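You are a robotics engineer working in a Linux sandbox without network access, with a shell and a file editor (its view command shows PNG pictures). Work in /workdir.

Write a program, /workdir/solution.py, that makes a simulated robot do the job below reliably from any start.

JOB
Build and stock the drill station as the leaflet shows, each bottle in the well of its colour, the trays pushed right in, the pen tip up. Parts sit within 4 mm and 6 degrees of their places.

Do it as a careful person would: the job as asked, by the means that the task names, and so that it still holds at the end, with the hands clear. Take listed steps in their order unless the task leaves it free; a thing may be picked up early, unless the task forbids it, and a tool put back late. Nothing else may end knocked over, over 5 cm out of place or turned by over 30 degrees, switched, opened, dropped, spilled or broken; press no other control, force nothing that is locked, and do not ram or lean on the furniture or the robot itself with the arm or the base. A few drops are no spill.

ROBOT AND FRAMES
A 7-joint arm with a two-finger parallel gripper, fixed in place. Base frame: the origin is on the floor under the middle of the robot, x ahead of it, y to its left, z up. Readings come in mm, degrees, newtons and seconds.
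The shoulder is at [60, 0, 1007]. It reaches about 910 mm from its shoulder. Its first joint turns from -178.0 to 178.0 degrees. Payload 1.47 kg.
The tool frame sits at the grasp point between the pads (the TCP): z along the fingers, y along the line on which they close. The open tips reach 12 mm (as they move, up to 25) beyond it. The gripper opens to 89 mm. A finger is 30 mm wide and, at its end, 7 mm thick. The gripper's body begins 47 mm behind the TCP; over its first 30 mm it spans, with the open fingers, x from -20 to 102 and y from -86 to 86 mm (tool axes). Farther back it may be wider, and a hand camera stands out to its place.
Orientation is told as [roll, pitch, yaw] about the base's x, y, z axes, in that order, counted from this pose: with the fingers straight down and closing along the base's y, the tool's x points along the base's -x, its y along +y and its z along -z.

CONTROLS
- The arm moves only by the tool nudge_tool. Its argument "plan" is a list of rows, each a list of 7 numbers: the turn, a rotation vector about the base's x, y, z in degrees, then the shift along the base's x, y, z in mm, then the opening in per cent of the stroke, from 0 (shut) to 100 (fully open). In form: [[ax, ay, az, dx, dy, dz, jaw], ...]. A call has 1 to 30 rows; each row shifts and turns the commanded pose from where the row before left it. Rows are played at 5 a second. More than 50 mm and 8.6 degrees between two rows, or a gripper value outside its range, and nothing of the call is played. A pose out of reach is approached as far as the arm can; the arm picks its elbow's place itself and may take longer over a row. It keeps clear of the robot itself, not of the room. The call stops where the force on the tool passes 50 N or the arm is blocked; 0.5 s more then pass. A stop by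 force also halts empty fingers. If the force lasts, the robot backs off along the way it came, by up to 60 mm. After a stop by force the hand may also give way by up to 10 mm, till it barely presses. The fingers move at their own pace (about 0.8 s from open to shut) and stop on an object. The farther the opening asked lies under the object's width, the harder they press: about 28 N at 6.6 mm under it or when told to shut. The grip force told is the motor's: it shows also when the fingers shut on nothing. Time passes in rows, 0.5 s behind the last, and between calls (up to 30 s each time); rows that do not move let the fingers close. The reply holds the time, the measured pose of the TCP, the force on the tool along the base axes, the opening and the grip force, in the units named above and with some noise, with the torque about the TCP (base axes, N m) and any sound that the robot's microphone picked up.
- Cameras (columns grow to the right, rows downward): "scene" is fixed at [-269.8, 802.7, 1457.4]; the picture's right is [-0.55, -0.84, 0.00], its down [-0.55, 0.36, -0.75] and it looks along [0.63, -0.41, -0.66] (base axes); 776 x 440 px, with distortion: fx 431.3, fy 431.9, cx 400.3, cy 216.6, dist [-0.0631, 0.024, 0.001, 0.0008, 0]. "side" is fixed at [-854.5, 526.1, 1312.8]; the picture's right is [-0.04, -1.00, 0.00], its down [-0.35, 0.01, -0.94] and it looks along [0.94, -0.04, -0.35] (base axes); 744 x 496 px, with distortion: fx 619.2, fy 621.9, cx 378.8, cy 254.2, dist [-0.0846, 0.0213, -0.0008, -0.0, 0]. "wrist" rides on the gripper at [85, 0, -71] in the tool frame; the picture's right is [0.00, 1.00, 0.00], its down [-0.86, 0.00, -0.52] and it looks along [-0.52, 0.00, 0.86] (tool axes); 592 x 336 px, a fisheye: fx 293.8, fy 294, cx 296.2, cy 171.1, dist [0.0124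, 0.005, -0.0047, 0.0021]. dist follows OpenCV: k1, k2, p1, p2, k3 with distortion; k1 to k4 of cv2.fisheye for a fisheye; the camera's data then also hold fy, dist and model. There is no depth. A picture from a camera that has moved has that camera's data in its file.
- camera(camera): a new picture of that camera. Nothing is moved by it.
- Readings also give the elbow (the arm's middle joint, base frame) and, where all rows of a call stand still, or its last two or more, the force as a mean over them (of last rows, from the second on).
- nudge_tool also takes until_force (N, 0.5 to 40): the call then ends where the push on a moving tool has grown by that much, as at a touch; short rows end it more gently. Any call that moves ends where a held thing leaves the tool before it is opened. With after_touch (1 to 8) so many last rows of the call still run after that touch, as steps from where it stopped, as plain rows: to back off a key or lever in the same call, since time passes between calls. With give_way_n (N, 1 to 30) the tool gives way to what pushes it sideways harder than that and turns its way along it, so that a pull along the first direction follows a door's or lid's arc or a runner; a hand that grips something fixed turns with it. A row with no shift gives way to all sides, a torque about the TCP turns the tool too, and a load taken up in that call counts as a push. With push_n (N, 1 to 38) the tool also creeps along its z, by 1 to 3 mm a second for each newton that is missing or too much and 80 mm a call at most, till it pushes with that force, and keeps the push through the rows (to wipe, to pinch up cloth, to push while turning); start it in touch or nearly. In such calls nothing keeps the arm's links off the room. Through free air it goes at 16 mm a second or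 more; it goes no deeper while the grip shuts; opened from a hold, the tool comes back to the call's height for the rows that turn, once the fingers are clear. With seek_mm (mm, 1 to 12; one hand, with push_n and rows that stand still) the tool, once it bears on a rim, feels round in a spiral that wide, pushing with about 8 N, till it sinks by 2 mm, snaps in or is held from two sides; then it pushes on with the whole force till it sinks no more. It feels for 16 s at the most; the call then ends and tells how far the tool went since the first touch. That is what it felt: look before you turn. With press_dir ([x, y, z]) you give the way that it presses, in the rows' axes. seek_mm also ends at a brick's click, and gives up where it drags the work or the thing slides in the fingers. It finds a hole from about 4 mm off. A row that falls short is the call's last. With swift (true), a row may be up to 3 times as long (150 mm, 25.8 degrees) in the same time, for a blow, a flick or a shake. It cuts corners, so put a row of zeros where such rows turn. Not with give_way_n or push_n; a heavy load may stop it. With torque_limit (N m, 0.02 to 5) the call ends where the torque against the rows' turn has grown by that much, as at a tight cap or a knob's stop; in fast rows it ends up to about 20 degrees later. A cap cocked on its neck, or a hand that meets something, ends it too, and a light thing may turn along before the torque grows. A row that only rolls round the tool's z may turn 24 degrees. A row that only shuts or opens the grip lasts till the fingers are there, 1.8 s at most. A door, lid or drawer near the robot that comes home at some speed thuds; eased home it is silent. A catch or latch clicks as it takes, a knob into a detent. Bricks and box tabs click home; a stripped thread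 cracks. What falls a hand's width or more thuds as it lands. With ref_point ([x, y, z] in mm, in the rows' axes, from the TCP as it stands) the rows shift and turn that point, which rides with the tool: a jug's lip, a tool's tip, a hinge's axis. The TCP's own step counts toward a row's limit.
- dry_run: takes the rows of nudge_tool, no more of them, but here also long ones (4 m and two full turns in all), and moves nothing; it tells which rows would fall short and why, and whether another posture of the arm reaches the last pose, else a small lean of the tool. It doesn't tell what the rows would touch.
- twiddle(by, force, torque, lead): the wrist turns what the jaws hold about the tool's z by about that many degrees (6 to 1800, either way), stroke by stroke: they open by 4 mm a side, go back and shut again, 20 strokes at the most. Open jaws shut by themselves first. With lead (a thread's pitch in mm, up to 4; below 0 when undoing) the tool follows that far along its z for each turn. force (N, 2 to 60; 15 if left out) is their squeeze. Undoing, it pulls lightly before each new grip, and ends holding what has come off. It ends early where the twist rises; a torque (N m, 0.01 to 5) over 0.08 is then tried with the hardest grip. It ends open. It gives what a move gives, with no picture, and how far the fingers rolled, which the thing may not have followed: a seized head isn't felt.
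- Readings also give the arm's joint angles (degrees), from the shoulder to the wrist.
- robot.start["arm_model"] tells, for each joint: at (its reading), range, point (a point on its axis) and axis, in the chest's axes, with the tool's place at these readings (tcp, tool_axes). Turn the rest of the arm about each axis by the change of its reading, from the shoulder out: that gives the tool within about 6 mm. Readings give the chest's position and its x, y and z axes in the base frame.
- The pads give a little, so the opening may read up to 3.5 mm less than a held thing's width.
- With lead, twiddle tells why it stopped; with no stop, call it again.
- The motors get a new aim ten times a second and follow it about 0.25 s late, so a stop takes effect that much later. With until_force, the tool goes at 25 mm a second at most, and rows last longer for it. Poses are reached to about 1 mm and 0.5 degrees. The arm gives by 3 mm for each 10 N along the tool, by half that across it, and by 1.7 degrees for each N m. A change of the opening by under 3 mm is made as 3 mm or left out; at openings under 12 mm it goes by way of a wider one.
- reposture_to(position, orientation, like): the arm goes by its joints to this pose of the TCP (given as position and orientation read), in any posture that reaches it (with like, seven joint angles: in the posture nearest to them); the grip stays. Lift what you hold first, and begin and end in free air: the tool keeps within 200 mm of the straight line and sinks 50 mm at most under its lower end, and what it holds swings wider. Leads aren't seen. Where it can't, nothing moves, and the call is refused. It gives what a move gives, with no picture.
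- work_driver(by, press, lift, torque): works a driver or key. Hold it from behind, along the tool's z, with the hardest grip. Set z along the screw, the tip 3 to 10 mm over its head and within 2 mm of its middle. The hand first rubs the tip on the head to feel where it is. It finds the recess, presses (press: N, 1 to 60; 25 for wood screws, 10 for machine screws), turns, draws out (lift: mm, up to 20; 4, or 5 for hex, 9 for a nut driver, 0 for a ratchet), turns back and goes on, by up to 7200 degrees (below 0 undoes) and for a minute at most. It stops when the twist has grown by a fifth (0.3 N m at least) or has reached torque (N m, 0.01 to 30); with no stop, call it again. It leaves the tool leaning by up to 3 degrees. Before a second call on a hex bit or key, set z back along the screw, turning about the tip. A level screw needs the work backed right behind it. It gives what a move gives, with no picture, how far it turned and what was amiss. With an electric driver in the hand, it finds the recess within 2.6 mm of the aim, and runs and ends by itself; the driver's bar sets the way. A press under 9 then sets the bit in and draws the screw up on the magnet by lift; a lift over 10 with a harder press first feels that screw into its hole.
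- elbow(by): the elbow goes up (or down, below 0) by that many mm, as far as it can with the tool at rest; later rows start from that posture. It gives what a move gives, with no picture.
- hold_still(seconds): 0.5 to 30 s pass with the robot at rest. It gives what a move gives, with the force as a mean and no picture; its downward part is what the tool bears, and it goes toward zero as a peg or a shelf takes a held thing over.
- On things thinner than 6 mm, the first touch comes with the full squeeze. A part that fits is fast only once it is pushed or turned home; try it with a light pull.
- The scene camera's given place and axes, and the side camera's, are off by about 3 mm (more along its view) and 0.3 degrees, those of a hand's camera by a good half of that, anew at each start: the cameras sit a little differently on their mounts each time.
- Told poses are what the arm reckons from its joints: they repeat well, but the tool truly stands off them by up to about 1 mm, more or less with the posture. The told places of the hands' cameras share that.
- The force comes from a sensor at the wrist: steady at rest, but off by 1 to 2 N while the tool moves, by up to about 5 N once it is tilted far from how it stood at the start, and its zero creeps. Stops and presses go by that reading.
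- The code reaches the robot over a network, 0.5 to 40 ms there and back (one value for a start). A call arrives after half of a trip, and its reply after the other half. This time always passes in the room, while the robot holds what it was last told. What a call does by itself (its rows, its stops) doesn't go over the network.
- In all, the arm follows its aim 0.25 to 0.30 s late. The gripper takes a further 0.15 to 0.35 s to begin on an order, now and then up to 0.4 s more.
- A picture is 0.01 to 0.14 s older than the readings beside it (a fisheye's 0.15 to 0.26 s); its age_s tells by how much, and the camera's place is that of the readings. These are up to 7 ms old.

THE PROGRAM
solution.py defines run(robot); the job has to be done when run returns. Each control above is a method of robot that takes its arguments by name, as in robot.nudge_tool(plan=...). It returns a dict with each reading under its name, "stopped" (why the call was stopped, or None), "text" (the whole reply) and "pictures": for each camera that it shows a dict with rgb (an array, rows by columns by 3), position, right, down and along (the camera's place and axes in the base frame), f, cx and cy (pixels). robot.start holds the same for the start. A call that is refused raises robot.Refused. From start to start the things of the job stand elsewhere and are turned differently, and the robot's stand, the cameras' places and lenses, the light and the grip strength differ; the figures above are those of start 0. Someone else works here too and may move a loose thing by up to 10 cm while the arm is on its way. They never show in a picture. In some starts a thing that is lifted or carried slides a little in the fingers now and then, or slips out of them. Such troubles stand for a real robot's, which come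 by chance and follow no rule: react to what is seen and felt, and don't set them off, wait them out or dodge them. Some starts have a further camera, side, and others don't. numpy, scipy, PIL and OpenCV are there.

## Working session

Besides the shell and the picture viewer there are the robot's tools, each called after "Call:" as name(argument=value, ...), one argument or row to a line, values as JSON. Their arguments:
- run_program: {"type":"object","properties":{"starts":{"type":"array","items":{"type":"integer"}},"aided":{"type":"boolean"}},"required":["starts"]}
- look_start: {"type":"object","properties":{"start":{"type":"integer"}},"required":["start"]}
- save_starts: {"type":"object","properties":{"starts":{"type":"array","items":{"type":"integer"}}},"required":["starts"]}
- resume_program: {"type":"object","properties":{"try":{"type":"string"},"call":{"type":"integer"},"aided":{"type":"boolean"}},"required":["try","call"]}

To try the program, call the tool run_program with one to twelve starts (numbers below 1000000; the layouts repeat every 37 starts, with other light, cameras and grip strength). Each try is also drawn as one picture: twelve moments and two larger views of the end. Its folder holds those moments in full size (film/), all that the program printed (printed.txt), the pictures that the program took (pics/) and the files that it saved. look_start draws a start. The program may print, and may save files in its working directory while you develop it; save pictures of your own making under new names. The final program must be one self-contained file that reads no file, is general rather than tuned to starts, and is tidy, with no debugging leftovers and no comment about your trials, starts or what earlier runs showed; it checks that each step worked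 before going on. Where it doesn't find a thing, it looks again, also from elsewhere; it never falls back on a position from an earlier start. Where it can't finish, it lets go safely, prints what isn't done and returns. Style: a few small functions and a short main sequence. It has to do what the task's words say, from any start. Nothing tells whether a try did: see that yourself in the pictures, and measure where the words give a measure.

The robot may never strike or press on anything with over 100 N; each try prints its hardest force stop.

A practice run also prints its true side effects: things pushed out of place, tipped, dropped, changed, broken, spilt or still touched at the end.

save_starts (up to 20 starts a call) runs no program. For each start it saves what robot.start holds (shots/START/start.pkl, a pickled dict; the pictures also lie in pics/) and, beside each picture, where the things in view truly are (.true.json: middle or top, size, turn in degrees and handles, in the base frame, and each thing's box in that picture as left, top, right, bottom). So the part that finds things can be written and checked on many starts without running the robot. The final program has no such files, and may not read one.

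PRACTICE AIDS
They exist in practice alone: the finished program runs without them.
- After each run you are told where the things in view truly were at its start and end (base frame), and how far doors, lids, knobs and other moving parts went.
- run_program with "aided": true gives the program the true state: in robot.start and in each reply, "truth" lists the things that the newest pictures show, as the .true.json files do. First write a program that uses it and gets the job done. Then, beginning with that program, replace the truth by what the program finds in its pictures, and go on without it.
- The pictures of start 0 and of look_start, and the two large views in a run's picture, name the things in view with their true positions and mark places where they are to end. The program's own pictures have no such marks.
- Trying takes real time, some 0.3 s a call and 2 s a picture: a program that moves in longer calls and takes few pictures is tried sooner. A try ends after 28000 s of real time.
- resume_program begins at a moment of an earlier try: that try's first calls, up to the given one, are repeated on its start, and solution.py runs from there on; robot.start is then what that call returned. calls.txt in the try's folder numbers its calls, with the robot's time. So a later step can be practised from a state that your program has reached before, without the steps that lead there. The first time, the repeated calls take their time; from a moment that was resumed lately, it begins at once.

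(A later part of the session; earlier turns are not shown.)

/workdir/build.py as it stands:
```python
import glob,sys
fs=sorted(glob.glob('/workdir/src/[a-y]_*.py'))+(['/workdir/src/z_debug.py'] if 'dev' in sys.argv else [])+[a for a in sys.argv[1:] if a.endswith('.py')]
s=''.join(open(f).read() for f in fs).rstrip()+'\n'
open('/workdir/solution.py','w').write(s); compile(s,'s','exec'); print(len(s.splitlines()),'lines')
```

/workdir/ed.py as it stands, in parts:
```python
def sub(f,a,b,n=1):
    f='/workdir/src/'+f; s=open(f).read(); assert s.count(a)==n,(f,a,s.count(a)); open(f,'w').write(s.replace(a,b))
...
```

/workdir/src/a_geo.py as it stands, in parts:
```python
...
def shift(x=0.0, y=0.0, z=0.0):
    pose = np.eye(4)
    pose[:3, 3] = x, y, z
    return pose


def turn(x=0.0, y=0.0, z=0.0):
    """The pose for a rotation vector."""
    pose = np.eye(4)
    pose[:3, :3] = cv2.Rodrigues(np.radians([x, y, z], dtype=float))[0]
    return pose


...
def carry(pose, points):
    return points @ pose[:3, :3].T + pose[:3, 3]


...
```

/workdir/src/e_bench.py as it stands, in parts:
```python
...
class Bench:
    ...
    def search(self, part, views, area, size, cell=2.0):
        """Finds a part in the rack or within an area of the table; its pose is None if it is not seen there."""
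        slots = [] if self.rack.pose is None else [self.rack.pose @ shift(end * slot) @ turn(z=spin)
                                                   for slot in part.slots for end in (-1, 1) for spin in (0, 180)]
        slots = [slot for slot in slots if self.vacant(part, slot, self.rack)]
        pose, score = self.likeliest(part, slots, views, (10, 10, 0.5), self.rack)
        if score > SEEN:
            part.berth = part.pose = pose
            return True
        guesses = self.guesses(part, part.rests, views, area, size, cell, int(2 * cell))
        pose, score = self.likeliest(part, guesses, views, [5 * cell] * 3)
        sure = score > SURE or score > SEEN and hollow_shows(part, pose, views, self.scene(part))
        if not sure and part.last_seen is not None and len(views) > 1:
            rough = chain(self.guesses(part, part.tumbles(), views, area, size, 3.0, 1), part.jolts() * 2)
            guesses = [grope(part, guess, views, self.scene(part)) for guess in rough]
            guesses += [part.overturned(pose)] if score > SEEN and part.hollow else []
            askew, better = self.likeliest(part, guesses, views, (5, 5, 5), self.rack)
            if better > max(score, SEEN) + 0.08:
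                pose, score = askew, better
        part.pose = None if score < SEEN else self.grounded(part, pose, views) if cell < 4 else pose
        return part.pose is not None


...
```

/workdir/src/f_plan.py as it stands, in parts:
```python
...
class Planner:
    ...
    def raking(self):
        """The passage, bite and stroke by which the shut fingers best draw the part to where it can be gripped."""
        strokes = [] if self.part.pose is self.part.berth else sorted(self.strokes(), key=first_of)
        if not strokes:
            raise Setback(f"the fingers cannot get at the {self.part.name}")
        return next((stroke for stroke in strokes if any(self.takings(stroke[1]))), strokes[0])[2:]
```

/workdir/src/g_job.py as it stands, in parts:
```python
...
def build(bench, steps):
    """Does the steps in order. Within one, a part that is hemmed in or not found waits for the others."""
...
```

```bash
cd /workdir && cat src/b_parts.py
```

```text
# ---------------------------------------------------------------- the kit
# The station's frame lies in the middle of the base's top face: x runs along
# the base, y from the open front of the tower to its back.

BASE_HEIGHT, MAT, WELL_DEPTH, TAB = 22.0, 6.0, 16.0, 13.0
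WELLS = {"red": (-121, 2), "orange": (-76, 2), "yellow": (76, 2), "green": (121, 2),
         "teal": (-121, -43), "blue": (-76, -43), "purple": (76, -43), "pink": (121, -43)}
TOWER_Y, SIDE_X, BACK_Y, TOWER_HEIGHT = -8.0, 33.0, 45.0, 93.5
RAIL_TOPS = {"blue": 10.0, "pink": 31.0, "yellow": 52.0, "teal": 73.0}
PEN_HOLE = (98, 44)
HANDLE_END = np.array([0, -119.5, 4.5])     # in a tray's frame
DOWN = np.diag([-1.0, 1.0, -1.0, 1.0])      # the tool's pose at zero orientation


@dataclass(eq=False)
class Grip:
    tool: np.ndarray    # the tool's pose in the part's frame
    width: float
    cost: float = 0.0


@dataclass(eq=False)
class Part:
    name: str
    solids: list                                # its main body comes first
    rests: list                                 # the ways it can stand or lie, the right way up first
    marks: list = field(default_factory=list)   # holes and rims: seen, but no obstacle
    period: int = 360                           # it looks the same after this turn about its z; 0 if round
    grips: list = field(default_factory=list)
    slots: tuple = ()                           # where along the rack it may stand
    pose: np.ndarray = None                     # None while it is not known
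    last_seen: np.ndarray = None                # the point near which it was lost
    berth: np.ndarray = None                    # its pose in the rack
    mirages: list = field(default_factory=list)     # points where a close look did not bear it out
    snags: list = field(default_factory=list)       # directions in which it stuck when it was drawn along

    def lose(self, near=None):
        self.pose, self.last_seen = None, carry(self.pose, self.middle) if near is None else near
        return self

    @property
    def corners(self):
        return np.vstack([piece.corners for piece in self.solids + self.marks])

    @property
    def middle(self):
        return (self.corners.min(0) + self.corners.max(0)) / 2

    @property
    def hollow(self):
        return any(mark.window for mark in self.marks)

    def overturned(self, pose):
        return pose @ shift(*self.middle) @ turn(y=180) @ shift(*-self.middle)

    def end_for_end(self, pose):
        centre = carry(pose, self.solids[0].centre if self.period else self.middle)
        return shift(*centre) @ turn(z=180) @ shift(*-centre) @ pose

    def dragged(self, point, stroke):
        """Its pose once this point of it has been drawn along by the stroke; the rest swings in behind."""
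        pose, step, drag = self.pose, stroke / 8, 0.3 * self.solids[0].radius ** 2
        for at in point + np.arange(8)[:, None] * step:
            lever = (at - carry(pose, self.middle)) * (1, 1, 0)
            swing = np.degrees(np.cross(lever, step)[2] / (lever @ lever + drag))
            pose = shift(*at + step) @ turn(z=swing) @ shift(*-at) @ pose
        return pose

    def resting(self, pose, height=0.0):
        """The part turned as in this pose, its middle over the origin and its lowest point at the height."""
        return shift(*-carry(pose, self.middle)[:2], height - carry(pose, self.corners)[:, 2].min()) @ pose

    def tumbles(self):
        """The ways it can lie after a fall: on other things, or leaning on them."""
        leaning = [self.resting(turn(y=tilt) @ turn(z=spin), height)
                   for tilt in range(22, 170, 22) for height in (3, 22)
                   for spin in np.arange(0, self.period or 1, 28 / sine(tilt))]
        return [self.resting(rest, height) for rest in self.rests for height in (12, 24, 40, 56)] + leaning

    def jolts(self):
        """The ways it can stand after falling back on the rack."""
        tilts = np.vstack([(0, 0), circle(11, count=4), circle(24, count=4)])
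        return [self.berth @ shift(z=z) @ turn(*tilt) for z in (6, 14) for tilt in tilts if self.berth is not None]

    def placed(self, pose=None):
        return [(solid, self.pose if pose is None else pose) for solid in self.solids]


def tip_reach(opening):
    """How far the finger tips stand beyond the TCP."""
    return np.sqrt(55 ** 2 - (opening / 2 - 9.035) ** 2) - 30.04


def pinches(frame, width, tilt, depth=0.0, aside=0.0, cost=0.0):
    """Grips that close along the frame's y, tilted about it, with the camera on either side.

    The tips reach depth beyond the frame's origin and stand aside along their own edge.
    """
    fingers = frame @ turn(y=tilt) @ shift(aside, 0, tip_reach(width) - depth)
    return [Grip(fingers @ turn(z=spin) @ DOWN, width, cost) for spin in (0, 180)]


def all_round(z, width, tilt, **how):
    return [grip for spin in range(0, 360 if tilt else 180, 15)
            for grip in pinches(shift(z=z) @ turn(z=spin), width, tilt, **how)]


def sine(degrees):
    return abs(np.sin(np.radians(degrees)))


def base_part():
    marks = [prism(circle(19.1, *at), film(0), colour) for colour, at in WELLS.items()]
    marks += [prism(circle(14.3, *at), film(0)) for at in WELLS.values()]
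    marks += [box(span(8.3, x), span(70.5, TOWER_Y), film(0)) for x in (-SIDE_X, SIDE_X)]
    marks += [box(span(40.5), span(6.35, BACK_Y), film(0)), prism(circle(4.6, *PEN_HOLE), film(0))]
    return Part("base", [box(span(286), span(130), (-BASE_HEIGHT, 0))], [shift(z=BASE_HEIGHT)], marks)


def rack_part():
    return Part("rack", [box(span(230), span(90), (MAT - BASE_HEIGHT, 0), "wood")], [shift(z=BASE_HEIGHT)], period=180)


def leaflet_part():
    sheet = Solid(carry(turn(x=-29), box(span(420), (0, 2), (0, 297)).corners), "white")
    stand = Solid(np.vstack([sheet.corners, sheet.corners * (1, 1, 0)]) + (0, 1, 0), plain=0)
    return Part("leaflet", [sheet, stand], [shift(z=8)])


def bottle_part(colour):
    solids = [turned([(11.8, 1), (11.8, 35.5)], colour, plain=0.25), turned([(14.3, 39.3), (14.3, 50.4)], colour)]
    glass = turned([(13.3, 0), (13.3, 39.3)], plain=0.15)
    grips = [grip for tilt, z, depth in ((0, 36, 0), (15, 36, 0), (30, 36, 0), (45, 36, 0), (55, 37, 3), (70, 38, 6),
                                         (90, 40, 6), (110, 46, 5), (130, 50, 1))
             for grip in all_round(z, 28.6, tilt, depth=depth)]
    grips += [grip for spin in range(0, 360, 15) for aside in (-6, 0, 6)
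              for grip in pinches(shift(z=25.4) @ turn(z=spin) @ turn(x=90), 50.7, 0, 2, aside, cost=3)]
    rests = [shift(z=MAT - 1), shift(z=14) @ turn(y=90), shift(z=53) @ turn(y=180)]
    return Part(colour + " bottle", solids, rests, [glass], 0, grips)


def side_part(name):
    solids = [box(span(8), span(96), (0, TOWER_HEIGHT), "wood"),
              box(span(8), span(49.6), (TOWER_HEIGHT, TOWER_HEIGHT + 8), "wood"),
              box(span(8), span(70), (-TAB, 0), "wood")]
    solids += [box((4, 10), span(96), (top - 2.5, top), "dark") for top in RAIL_TOPS.values()]
    grips = [grip for tilt in range(-40, 41, 10)
             for grip in pinches(shift(z=78 + 15 * sine(tilt)) @ turn(z=90), 8, tilt)]
    grips += [grip for end, z, tilt in product((-1, 1), (20, 41, 62), range(40, 141, 25))
              for grip in pinches(shift(3, 36 * end, z) @ turn(z=90), 14, end * tilt, cost=12)]
    grips += [grip for end, (tilt, z) in product((-1, 1), ((15, 96.5), (35, 99.3), (45, 101.2), (55, 104)))
              for grip in pinches(shift(-2.5 * end, 0, z), 49.6, end * tilt, aside=15 * end, cost=12)]
    grips += [grip for end, (tilt, z) in product((-1, 1), ((145, -5.8), (135, -7.7), (125, -10.5)))
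              for grip in pinches(shift(-2.5 * end, 0, z), 70, end * tilt, aside=-15 * end, cost=14)]
    grips += [grip for end in (-1, 1) for grip in pinches(shift(0, 0, -16.5), 70, 90 * end, 2.5, cost=14)]
    rests = [shift(z=BASE_HEIGHT), shift(z=6) @ turn(y=-90), shift(z=12) @ turn(y=90)]
    return Part(name, solids, rests, grips=grips, slots=(30, 90))


def back_part():
    solids = [box(span(56), span(6), (0, 92), "wood"), box(span(40), span(6), (-TAB, 0), "wood")]
    grips = [grip for tilt in range(-40, 41, 10) for grip in pinches(shift(z=77 + 10 * sine(tilt)), 6, tilt)]
    grips += [grip for end, z, tilt in product((-1, 1), (20, 60), range(60, 151, 30))
              for grip in pinches(shift(16 * end, 0, z), 6, end * tilt, cost=12)]
    flat = chain(product((45, 75), (35, 45, 55, 70, 90)), product((17, 47), (110, 125, 140)))
    grips += [grip for end, (z, tilt) in product((-1, 1), flat)
              for grip in pinches(shift(0, -1.7 * end, z) @ turn(z=90), 56, end * tilt,
                                  aside=15 * end * np.sign(90 - tilt), cost=12)]
    return Part("back", solids, [shift(z=BASE_HEIGHT), shift(z=5) @ turn(x=90)], period=180, grips=grips, slots=(40,))


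def roof_part():
    solids = [box(span(94), span(100), (0, 8), "wood"), turned([(22, 8), (22, 20)])]
    marks = [box(span(9.4, x), span(51.6), film(8)) for x in (-SIDE_X, SIDE_X)] + [prism(circle(17.4), film(20))]
    grips = all_round(10.5, 44, 0) + all_round(13, 44, 20, aside=-7, cost=1)
    return Part("roof", solids, [shift(z=MAT)], marks, 180, grips)


def tray_part(colour):
    """Its frame lies under the middle of its far end."""
    outer, inner = ([(side * x, y) for x, y in half for side in (-1, 1)] for half in (
        [(28, -96), (28, -4.7), (23.3, 0)], [(25, -93), (25, -6), (22, -3)]))
    solids = [prism(outer, (0, 11), colour), box(span(13.8), (HANDLE_END[1], -96), (0, 10.7), colour)]
    grips = [grip for tilt, y in ((0, -128), (15, -127), (15, -130), (25, -121), (32, -118), (40, -117))
             for grip in pinches(shift(0, y, 1.5) @ turn(z=-90), 13.8, tilt, aside=-15)]
    grips += [grip for tilt in (-15, -30) for grip in pinches(shift(0, -99, 1.5) @ turn(z=-90), 13.8, tilt, aside=15)]
    grips += [grip for tilt in (-25, 0, 25)
              for grip in pinches(shift(0, -52, 7) @ turn(z=90), 56, tilt, aside=-tilt / 4, cost=1)]
    grips += [grip for end, (z, tilt, aside) in product((-1, 1), ((1.5, 45, -15), (9.5, 135, 15), (9.5, 165, 15)))
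              for grip in pinches(shift(0, -55, z) @ turn(z=90), 56, end * tilt, aside=end * aside, cost=5)]
    rests = [shift(z=MAT - 1), turn(x=-90)]         # one that fell on its back is turned over by way of its far end
    floor = Solid(prism(inner, film(1.8)).corners, window=prism(inner, (9.5, 11.3)))
    return Part(colour + " tray", solids, rests, [prism(inner, film(11)), floor], grips=grips)


def pen_part():
    solids = [turned([(5.1, 37), (6.6, 40.3), (6.6, 66.5), (5.1, 73)], "dark"),
              turned([(4.6, -10.5), (4.6, 37)], "orange"),
              turned([(5.1, 73), (1.4, 90.5)], "orange"), turned([(0.9, 90.5), (0.9, 98)])]
    grips = [grip for tilt in (0, 15, 30, 45) for grip in all_round(46, 13.4, tilt)]
    grips += [grip for z, tilt, aside in ((48, 35, 9.5), (48, 45, 8.6), (48, 55, 7.2),
                                          (58, 110, -4), (58, 125, -7.2), (58, 135, -8.6), (58, 145, -9.5))
              for grip in all_round(z, 13.4, tilt, aside=aside, cost=4)]
    grips += [grip for z, width in ((5, 9.2), (22, 9.2), (53, 13.4))
              for grip in all_round(z, width, 90, depth=3.5, cost=4)]
    return Part("pen", solids, [shift(z=BASE_HEIGHT), shift(z=8) @ turn(y=90)], period=0, grips=grips, slots=(100,))


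def pot_part():
    grips = all_round(15, 32.4, 0) + all_round(17, 32.4, 20, aside=-8, cost=1)
    grips += [grip for tilt in (0, 20, 45, 90, 135) for grip in all_round(12, 32.4, tilt, cost=1)]
    return Part("wax pot", [turned([(16.2, 0), (16.2, 23.7)])], [shift(z=MAT - 1), shift(z=19) @ turn(y=90)],
                [prism(circle(11.9), film(23.7), "wax")], 0, grips)
```

```bash
cd /workdir && grep -n "berth" src/*.py && python - <<'E'
from ed import sub
sub('e_bench.py','''            part.berth = part.pose = pose
''','''            part.pose, part.berth = pose, pose if part.berth is None else part.berth
''')
sub('f_plan.py','''[] if self.part.pose is self.part.berth else''','''[] if self.part.racked else''')
sub('b_parts.py','''    def overturned(self, pose):''','''    @property
    def racked(self):
        return self.berth is not None and norm(carry(self.pose, self.middle) - carry(self.berth, self.middle)) < 6

    def overturned(self, pose):''')
sub('b_parts.py','''# its pose in the rack''','''# its pose in the rack when it was first seen''')
E
grep -n "search back" runs/030_start208/log.txt; grep -n "SETBACK" runs/030_start208/log.txt | head; cat src/d_arm.py
```

```text
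src/b_parts.py:33:    berth: np.ndarray = None                    # its pose in the rack
src/b_parts.py:83:        return [self.berth @ shift(z=z) @ turn(*tilt) for z in (6, 14) for tilt in tilts if self.berth is not None]
src/e_bench.py:193:            part.berth = part.pose = pose
src/f_plan.py:56:        self.berth_free = part.berth is not None and bench.vacant(part, part.berth, bench.rack)
src/f_plan.py:130:        if self.berth_free:
src/f_plan.py:131:            yield Seat(inv(self.station) @ part.berth, TAB, final=False)
src/f_plan.py:202:        strokes = [] if self.part.pose is self.part.berth else sorted(self.strokes(), key=first_of)
21:  42.4  search back 9 ([324.8, 49.2, 0.1], 'yaw 1 tilt 0.0 score 0.83')
485: 674.7  search back 3 ([314.9, 66.3, 12.1], 'yaw 1 tilt 108.8 score 0.72')
498: 731.7  search back 3 ([315.3, 67.9, 10.0], 'yaw 0 tilt 107.4 score 0.68')
513: 794.7  search back 3 ([301.1, 77.7, 8.2], 'yaw -1 tilt 106.5 score 0.75')
528: 856.8  search back 3 ([278.0, 82.9, 5.7], 'yaw 3 tilt 105.5 score 0.72')
543: 915.5  search back 3 ([277.9, 84.4, 5.2], 'yaw 2 tilt 105.3 score 0.76')
558: 960.2  search back 3 ([282.8, 89.7, 4.1], 'yaw 3 tilt 104.5 score 0.74')
575:1020.2  search back 3 ([271.9, 31.0, -0.7], 'yaw 1 tilt 90.1 score 0.46')
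579:1062.0  search back 3 ([256.6, 67.5, -19.0], 'yaw -227 tilt 90.0 score 0.92')
587:1083.0  search back 3 ([298.0, 103.0, 1.3], 'yaw 3 tilt 102.6 score 0.74')
603:1144.0  search back 3 ([272.1, 24.2, 1.9], 'yaw -0 tilt 91.6 score 0.13')
607:1185.3  search back 3 ([256.6, 68.3, -19.0], 'yaw -206 tilt 90.0 score 0.95')
615:1205.7  search back 3 ([298.7, 104.9, 1.0], 'yaw 6 tilt 102.3 score 0.71')
619:1247.5  search back 3 ([298.2, 105.0, 1.5], 'yaw -0 tilt 102.9 score 0.70')
635:1307.6  search back 3 ([298.2, 106.5, -13.1], 'yaw 2 tilt 93.6 score 0.86')
643:1327.9  search back 3 ([298.4, 106.3, -13.0], 'yaw 5 tilt 93.6 score 0.86')
651:1349.0  search back 3 ([298.3, 106.4, -13.1], 'yaw 3 tilt 93.6 score 0.87')
659:1369.8  search back 3 ([298.2, 106.4, -13.3], 'yaw 3 tilt 93.5 score 0.85')
667:1389.8  search back 3 ([298.1, 106.3, -13.2], 'yaw 5 tilt 93.5 score 0.85')
675:1410.0  search back 3 ([298.1, 106.3, -13.1], 'yaw 4 tilt 93.6 score 0.83')
683:1430.2  search back 3 ([298.1, 106.3, -13.2], 'yaw 4 tilt 93.6 score 0.85')
691:1451.0  search back 3 ([298.3, 106.3, -13.3], 'yaw 4 tilt 93.5 score 0.84')
699:1471.8  search back 3 ([298.2, 106.3, -13.3], 'yaw 2 tilt 93.6 score 0.84')
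707:1491.9  search back 3 ([298.2, 106.3, -13.2], 'yaw 2 tilt 93.6 score 0.85')
715:1514.2  search back 3 ([298.2, 106.5, -13.1], 'yaw 1 tilt 93.7 score 0.85')
723:1535.0  search back 3 ([298.3, 106.4, -13.1], 'yaw 3 tilt 93.7 score 0.86')
731:1555.7  search back 3 ([298.2, 106.3, -13.2], 'yaw 3 tilt 93.6 score 0.85')
739:1577.3  search back 3 ([298.3, 106.4, -13.2], 'yaw 2 tilt 93.6 score 0.85')
747:1597.8  search back 3 ([298.1, 106.4, -13.3], 'yaw 3 tilt 93.5 score 0.84')
755:1618.1  search back 3 ([298.2, 106.3, -13.1], 'yaw 4 tilt 93.6 score 0.84')
763:1640.1  search back 3 ([298.1, 106.4, -13.2], 'yaw 0 tilt 93.6 score 0.84')
771:1660.5  search back 3 ([298.1, 106.3, -13.3], 'yaw 1 tilt 93.5 score 0.86')
779:1682.0  search back 3 ([298.2, 106.4, -13.4], 'yaw 4 tilt 93.4 score 0.86')
39:  83.8 SETBACK the red bottle is not where it was
478: 662.9 SETBACK the back slipped out of the fingers
581:1062.0 SETBACK the fingers cannot get at the back
609:1185.3 SETBACK the fingers cannot get at the back
637:1307.6 SETBACK the fingers cannot get at the back
645:1327.9 SETBACK the fingers cannot get at the back
653:1349.0 SETBACK the fingers cannot get at the back
661:1369.8 SETBACK the fingers cannot get at the back
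669:1389.8 SETBACK the fingers cannot get at the back
677:1410.0 SETBACK the fingers cannot get at the back
# ---------------------------------------------------------------- the arm

STROKE = 89.0
CAMERA = np.array([85.0, 0.0, -71.0])
GAZE = unit(np.array([-0.4, 0.0, 0.92]))    # the middle of what the fingers leave free of the picture
LINK = box(span(96), span(96), span(96))
MARGINS = (9, 9, 9, 2, 9, 9, 9)             # how far each joint is to keep from the ends of its range


@lru_cache(maxsize=None)
def hand_solids(opening):
    """The fingers (six solids), the gripper's body, the camera and the wrist in the tool frame."""
    pad, tip = opening / 2, tip_reach(opening)
    profiles = [[(0, 0), (7, 0), (7, -10), (0, -10)], [(0, -10), (7, -10), (13, -16), (13, -36), (0, -36)],
                [(0, -36), (14, -36), (48, -62), (48, -76), (0, -76)]]
    fingers = [Solid([(x, side * (pad + y), tip + z) for y, z in profile for x in span(30)])
               for profile in profiles for side in (-1, 1)]
    body = Solid([(x * half, y, z) for half, z in ((25, -44), (40, -100), (43, -250))
                  for x, y in product((-1, 1), span(100))])
    camera = Solid(carry(shift(96, 0, -82) @ turn(y=-31), box(span(44), span(46), span(44)).corners))
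    return fingers + [body, box((-60, -30), span(40), (-125, -73)), box((24, 90), span(36), (-105, -60)), camera]


def hand_at(tool, opening):
    return [(solid, tool) for solid in hand_solids(round(min(max(opening, 0), STROKE)))]


class Arm:
    """The robot's controls, its last readings and its kinematics."""

    def __init__(self, robot):
        model, chest = robot.start["arm_model"], np.array(robot.start["chest position"])
        self.robot, self.jaw = robot, STROKE
        self.zero, self.limits = np.array(model["at"]), np.array(model["range"])
        self.pivots, self.axes = np.array(model["point"]) + chest, unit(np.array(model["axis"]))
        self.end = shift(*(model["tcp"] + chest))
        self.end[:3, :3] = Rotation.from_matrix(np.transpose(model["tool_axes"])).as_matrix()
        self.shoulder = self.pivots[1]
        self.note(robot.start)

    def note(self, reply, aim=None):
        """Takes in a reply; aim is the pose that the call was to end at."""
        self.tool = shift(*reply["position"])
        self.tool[:3, :3] = Rotation.from_euler("xyz", reply["orientation"], degrees=True).as_matrix() @ DOWN[:3, :3]
        self.joints, self.force = np.array(reply["joint angles"]), np.array(reply["force"])
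        self.opening = reply["gripper_width"]
        stopped = reply.get("stopped")
        arrived = aim is not None and not stopped and norm(aim[:3, 3] - self.tool[:3, 3]) < 8
        self.aim = aim if arrived else self.tool
        return stopped

    def forward(self, joints):
        """The tool's pose, and a point on each joint's axis and its direction."""
        moved, pivots, axes = np.eye(4), [], []
        for pivot, axis, degrees in zip(self.pivots, self.axes, joints - self.zero):
            pivots.append(carry(moved, pivot))
            axes.append(moved[:3, :3] @ axis)
            link = turn(*axis * degrees)
            link[:3, 3] = pivot - link[:3, :3] @ pivot
            moved = moved @ link
        return moved @ self.end, np.array(pivots), np.array(axes)

    def bearing(self, point):
        return np.degrees(np.arctan2(*(point - self.shoulder)[1::-1]))

    def roll(self, tool):
        """About where the last joint stands at this pose when the elbow is up."""
        upright = turn(z=-self.bearing(tool[:3, 3])) @ tool
        return -np.degrees(np.arctan2(upright[1, 0] + upright[0, 1], upright[0, 0] - upright[1, 1]))

    def postures(self, tool):
        """First guesses for solve: the elbow up with the wrist straight, or flipped over either way."""
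        roll = self.roll(tool)
        wrists = [(0, 55, roll)] + [(flip, -30, (roll - flip + 180) % 360 - 180) for flip in (140, -140)]
        wrists += [(0, 55, -np.sign(roll) * 170)] * bool(abs(roll) > 160)
        return [np.array([self.bearing(tool[:3, 3]), 15, 0, 110, *wrist]) for wrist in wrists]

    def within_reach(self, tool):
        return norm(carry(tool, np.array([0, 0, -247])) - self.shoulder) < 715

    def follow(self, tools, joints):
        """The postures in which the arm passes through these poses, or None."""
        track = [joints]
        for tool in tools:
            track.append(self.solve(tool, track[-1]))
            if track[-1] is None:
                return None
        return track[1:]

    def solve(self, tool, joints):
        """Joint angles for a pose near the given ones, well within the arm's ranges and reach, or None."""
        low, high = self.limits.T
        for count in range(40):
            now, pivots, axes = self.forward(joints)
            offset, rotation = difference(now, tool)
            error = np.r_[offset / 300, np.radians(rotation)]
            slopes = np.vstack([np.cross(axes, now[:3, 3] - pivots).T / 300, axes.T])
            relief = np.radians(np.clip(joints, low + 32, high - 32) - joints) * (count < 25)
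            step = relief + slopes.T @ np.linalg.solve(slopes @ slopes.T + 1e-4 * np.eye(6), error - slopes @ relief)
            if abs(error).max() < 1e-3 and abs(step).max() < 0.01:
                if abs(joints[0] - self.bearing(pivots[5])) > 90:   # the same posture, the shoulder turned round
                    joints = np.r_[joints[0] % 360 - 180, -joints[1], joints[2] % 360 - 180, joints[3:]]
                easy = norm(pivots[5] - self.shoulder) < 640 and pivots[3, 2] > self.shoulder[2]
                return joints if easy and (np.minimum(joints - low, high - joints) > MARGINS).all() else None
            joints = joints + np.degrees(step) * min(1, 0.4 / abs(step).max())
        return None

    def strain(self, joints):
        """A cost that grows as the arm nears the ends of its ranges and of its reach, or stretches its wrist."""
        slack = np.minimum(joints - self.limits[:, 0], self.limits[:, 1] - joints)
        reach = norm(self.forward(joints)[1][5] - self.shoulder)
        shortfalls = np.r_[45 - slack, reach - 590, 18 - abs(joints[5])]
        return shortfalls.clip(0).sum() / 10 + abs(joints[4]) / 100

    def links(self, joints):
        pivots = self.forward(joints)[1]
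        return [(LINK, shift(*(pivots[5] + share * (pivots[3] - pivots[5])))) for share in (0, 0.3)]

    def craned(self, joints, share):
        """The posture, drawn by a share towards the one in which the arm stands high."""
        crane = np.r_[self.bearing(self.forward(joints)[1][5]), -5, 0, 80, joints[4:]]
        return joints + share * (crane - joints)

    def shifted(self, joints, share, offset):
        moved = self.solve(shift(*share * offset) @ self.forward(joints)[0], joints)
        return self.craned(joints, share) if moved is None else moved

    def detours(self, start, end, haven):
        """Lists of postures to pass between two others: none at first, then ever higher ones, then nearer the haven."""
        def lifted(joints, share):
            return self.shifted(joints, share, 200 * UP)

        def sheltered(joints, share):
            return self.shifted(joints, share, haven - self.forward(joints)[0][:3, 3])

        yield []
        for kinds in ((lifted, self.craned), (sheltered,)):
            for share, changed in product((0.15, 0.3, 0.5, 0.75, 1), kinds):
                yield [changed((start + end) / 2, share)]
                yield [changed(start, share), changed(end, share)]

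    def swing(self, joints, tool=None, halvings=4):
        """Goes by the joints to a posture. A step that the robot refuses is made in halves, a short one straight."""
        tool = self.forward(joints)[0] if tool is None else tool
        orientation = Rotation.from_matrix((tool @ DOWN)[:3, :3]).as_euler("xyz", degrees=True)
        try:
            return self.note(self.robot.reposture_to(position=tool[:3, 3].tolist(), orientation=orientation.tolist(),
                                                     like=joints.tolist()), tool)
        except self.robot.Refused:
            if abs(joints - self.joints).max() < 12:
                return self.glide(tool)
            if not halvings:
                raise Barred("the robot finds no way to a posture") from None
            return self.swing((self.joints + joints) / 2, None, halvings - 1) or self.swing(joints, tool, halvings - 1)

    def nudge(self, count, aim, offset=(0, 0, 0), rotation=(0, 0, 0), **options):
        row = [*np.divide(rotation, count).tolist(), *np.divide(offset, count).tolist(), 100 * self.jaw / STROKE]
        return self.note(self.robot.nudge_tool(plan=[row] * count, **options), aim)

    def glide(self, tool, stride=25.0, **options):
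        """Goes straight to a pose, stride mm a row; tells why it stopped short, if it did."""
        offset, rotation = difference(self.aim, tool)
        count = min(int(max(norm(offset) / stride, norm(rotation) / 6)) + 1, 30)
        return self.nudge(count, tool, offset, rotation, **options)

    def advance(self, offset, stride=25.0, **options):
        return self.glide(shift(*offset) @ self.aim, stride, **options)

    def rest(self):
        """Waits till the arm stands still."""
        for _ in range(6):
            before = self.tool
            self.nudge(1, self.aim)
            if norm(self.tool[:3, 3] - before[:3, 3]) < 0.5:
                return

    def align(self, tool):
        """Goes to a pose and works off what the joints fall short of it."""
        self.glide(tool)
        if norm(self.tool[:3, 3] - tool[:3, 3]) > 1.5:
            self.rest()
        for _ in range(3):
            offset, rotation = difference(self.tool, self.aim)
            if norm(offset) > 0.6:
                self.nudge(1, self.aim, 0.7 * offset, 0.5 * rotation)

    def grip(self, opening):
        self.jaw = min(opening, STROKE)
        self.nudge(1, self.aim)
```

```bash
cd /workdir && cat > b2.py <<'E'
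def body(bench, steps):
    back = [p for p, _ in steps if p.name == "back"][0]
    back.berth = bench.base.pose @ shift(324.8, 49.2, 0.1) @ turn(z=1)
    back.last_seen = carry(bench.base.pose, np.array([315., 60, 60]))
    back.pose = None
    build(bench, [[s] for s in steps if s[0] is back])
E
python resume.py 030_start208 66 b2.py && python build.py dev r.py
```

```text
resume at call 524 held None look
1887 lines
```

Call:
resume_program(
  try="030_start208",
  call=524,
  aided=true,
)

```text
start 208: the program ran to its end; ended at 910 s after 173 calls; force stops 0; side effects: none; picture: runs/032_start208/film.png
truly, at the start (base frame, mm): station base middle [424.0, 488.0, 751.0], turned -45.0 degrees; railed tower side middle [597.0, 381.0, 806.0], turned -44.0 degrees; railed tower side middle [641.0, 340.0, 806.0], turned -44.0 degrees; tower back middle [689.0, 293.0, 801.0], turned -44.0 degrees; tower roof middle [522.0, 266.0, 756.0], turned -44.0 degrees; blue tower tray middle [299.0, 634.0, 752.0], turned 133.0 degrees; pink tower tray middle [94.0, 601.0, 752.0], turned -48.0 degrees; yellow tower tray middle [209.0, 705.0, 752.0], turned -48.0 degrees; teal tower tray middle [153.0, 535.0, 752.0], turned -48.0 degrees; red drill bottle middle [68.0, 685.0, 771.0], turned -48.0 degrees; orange drill bottle middle [591.0, 81.0, 771.0], turned -97.0 degrees; yellow drill bottle middle [168.0, 801.0, 771.0], turned -20.0 degrees; green drill bottle middle [499.0, 161.0, 771.0], turned -25.0 degrees; teal drill bottle middle [20.0, 666.0, 771.0], turned -42.0 degrees; blue drill bottle middle [687.0, 196.0, 771.0], turned -95.0 degrees; purple drill bottle middle [612.0, 228.0, 771.0], turned -44.0 degrees
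truly, at the end (base frame, mm): station base middle [424.0, 488.0, 751.0], turned -45.0 degrees; railed tower side middle [440.0, 461.0, 806.0], turned 135.0 degrees; railed tower side middle [397.0, 504.0, 806.0], turned -45.0 degrees; tower back middle [456.0, 520.0, 801.0], turned -45.0 degrees; tower roof middle [522.0, 266.0, 756.0], turned -44.0 degrees; blue tower tray middle [299.0, 634.0, 752.0], turned 133.0 degrees; pink tower tray middle [94.0, 601.0, 752.0], turned -48.0 degrees; yellow tower tray middle [209.0, 705.0, 752.0], turned -48.0 degrees; teal tower tray middle [153.0, 535.0, 752.0], turned -48.0 degrees; red drill bottle middle [339.0, 575.0, 771.0], turned -107.0 degrees; orange drill bottle middle [372.0, 543.0, 771.0], turned -114.0 degrees; yellow drill bottle middle [480.0, 436.0, 771.0], turned -140.0 degrees; green drill bottle middle [511.0, 404.0, 771.0], turned -83.0 degrees; teal drill bottle middle [309.0, 543.0, 771.0], turned 17.0 degrees; blue drill bottle middle [341.0, 511.0, 771.0], turned -55.0 degrees; purple drill bottle middle [448.0, 404.0, 771.0], turned -15.0 degrees
the back has shifted in the fingers
```

```bash
cd /workdir && python build.py dev && cp -r src src_032 && awk 'length>120' src/[a-g]_*.py
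```

```text
1866 lines
```

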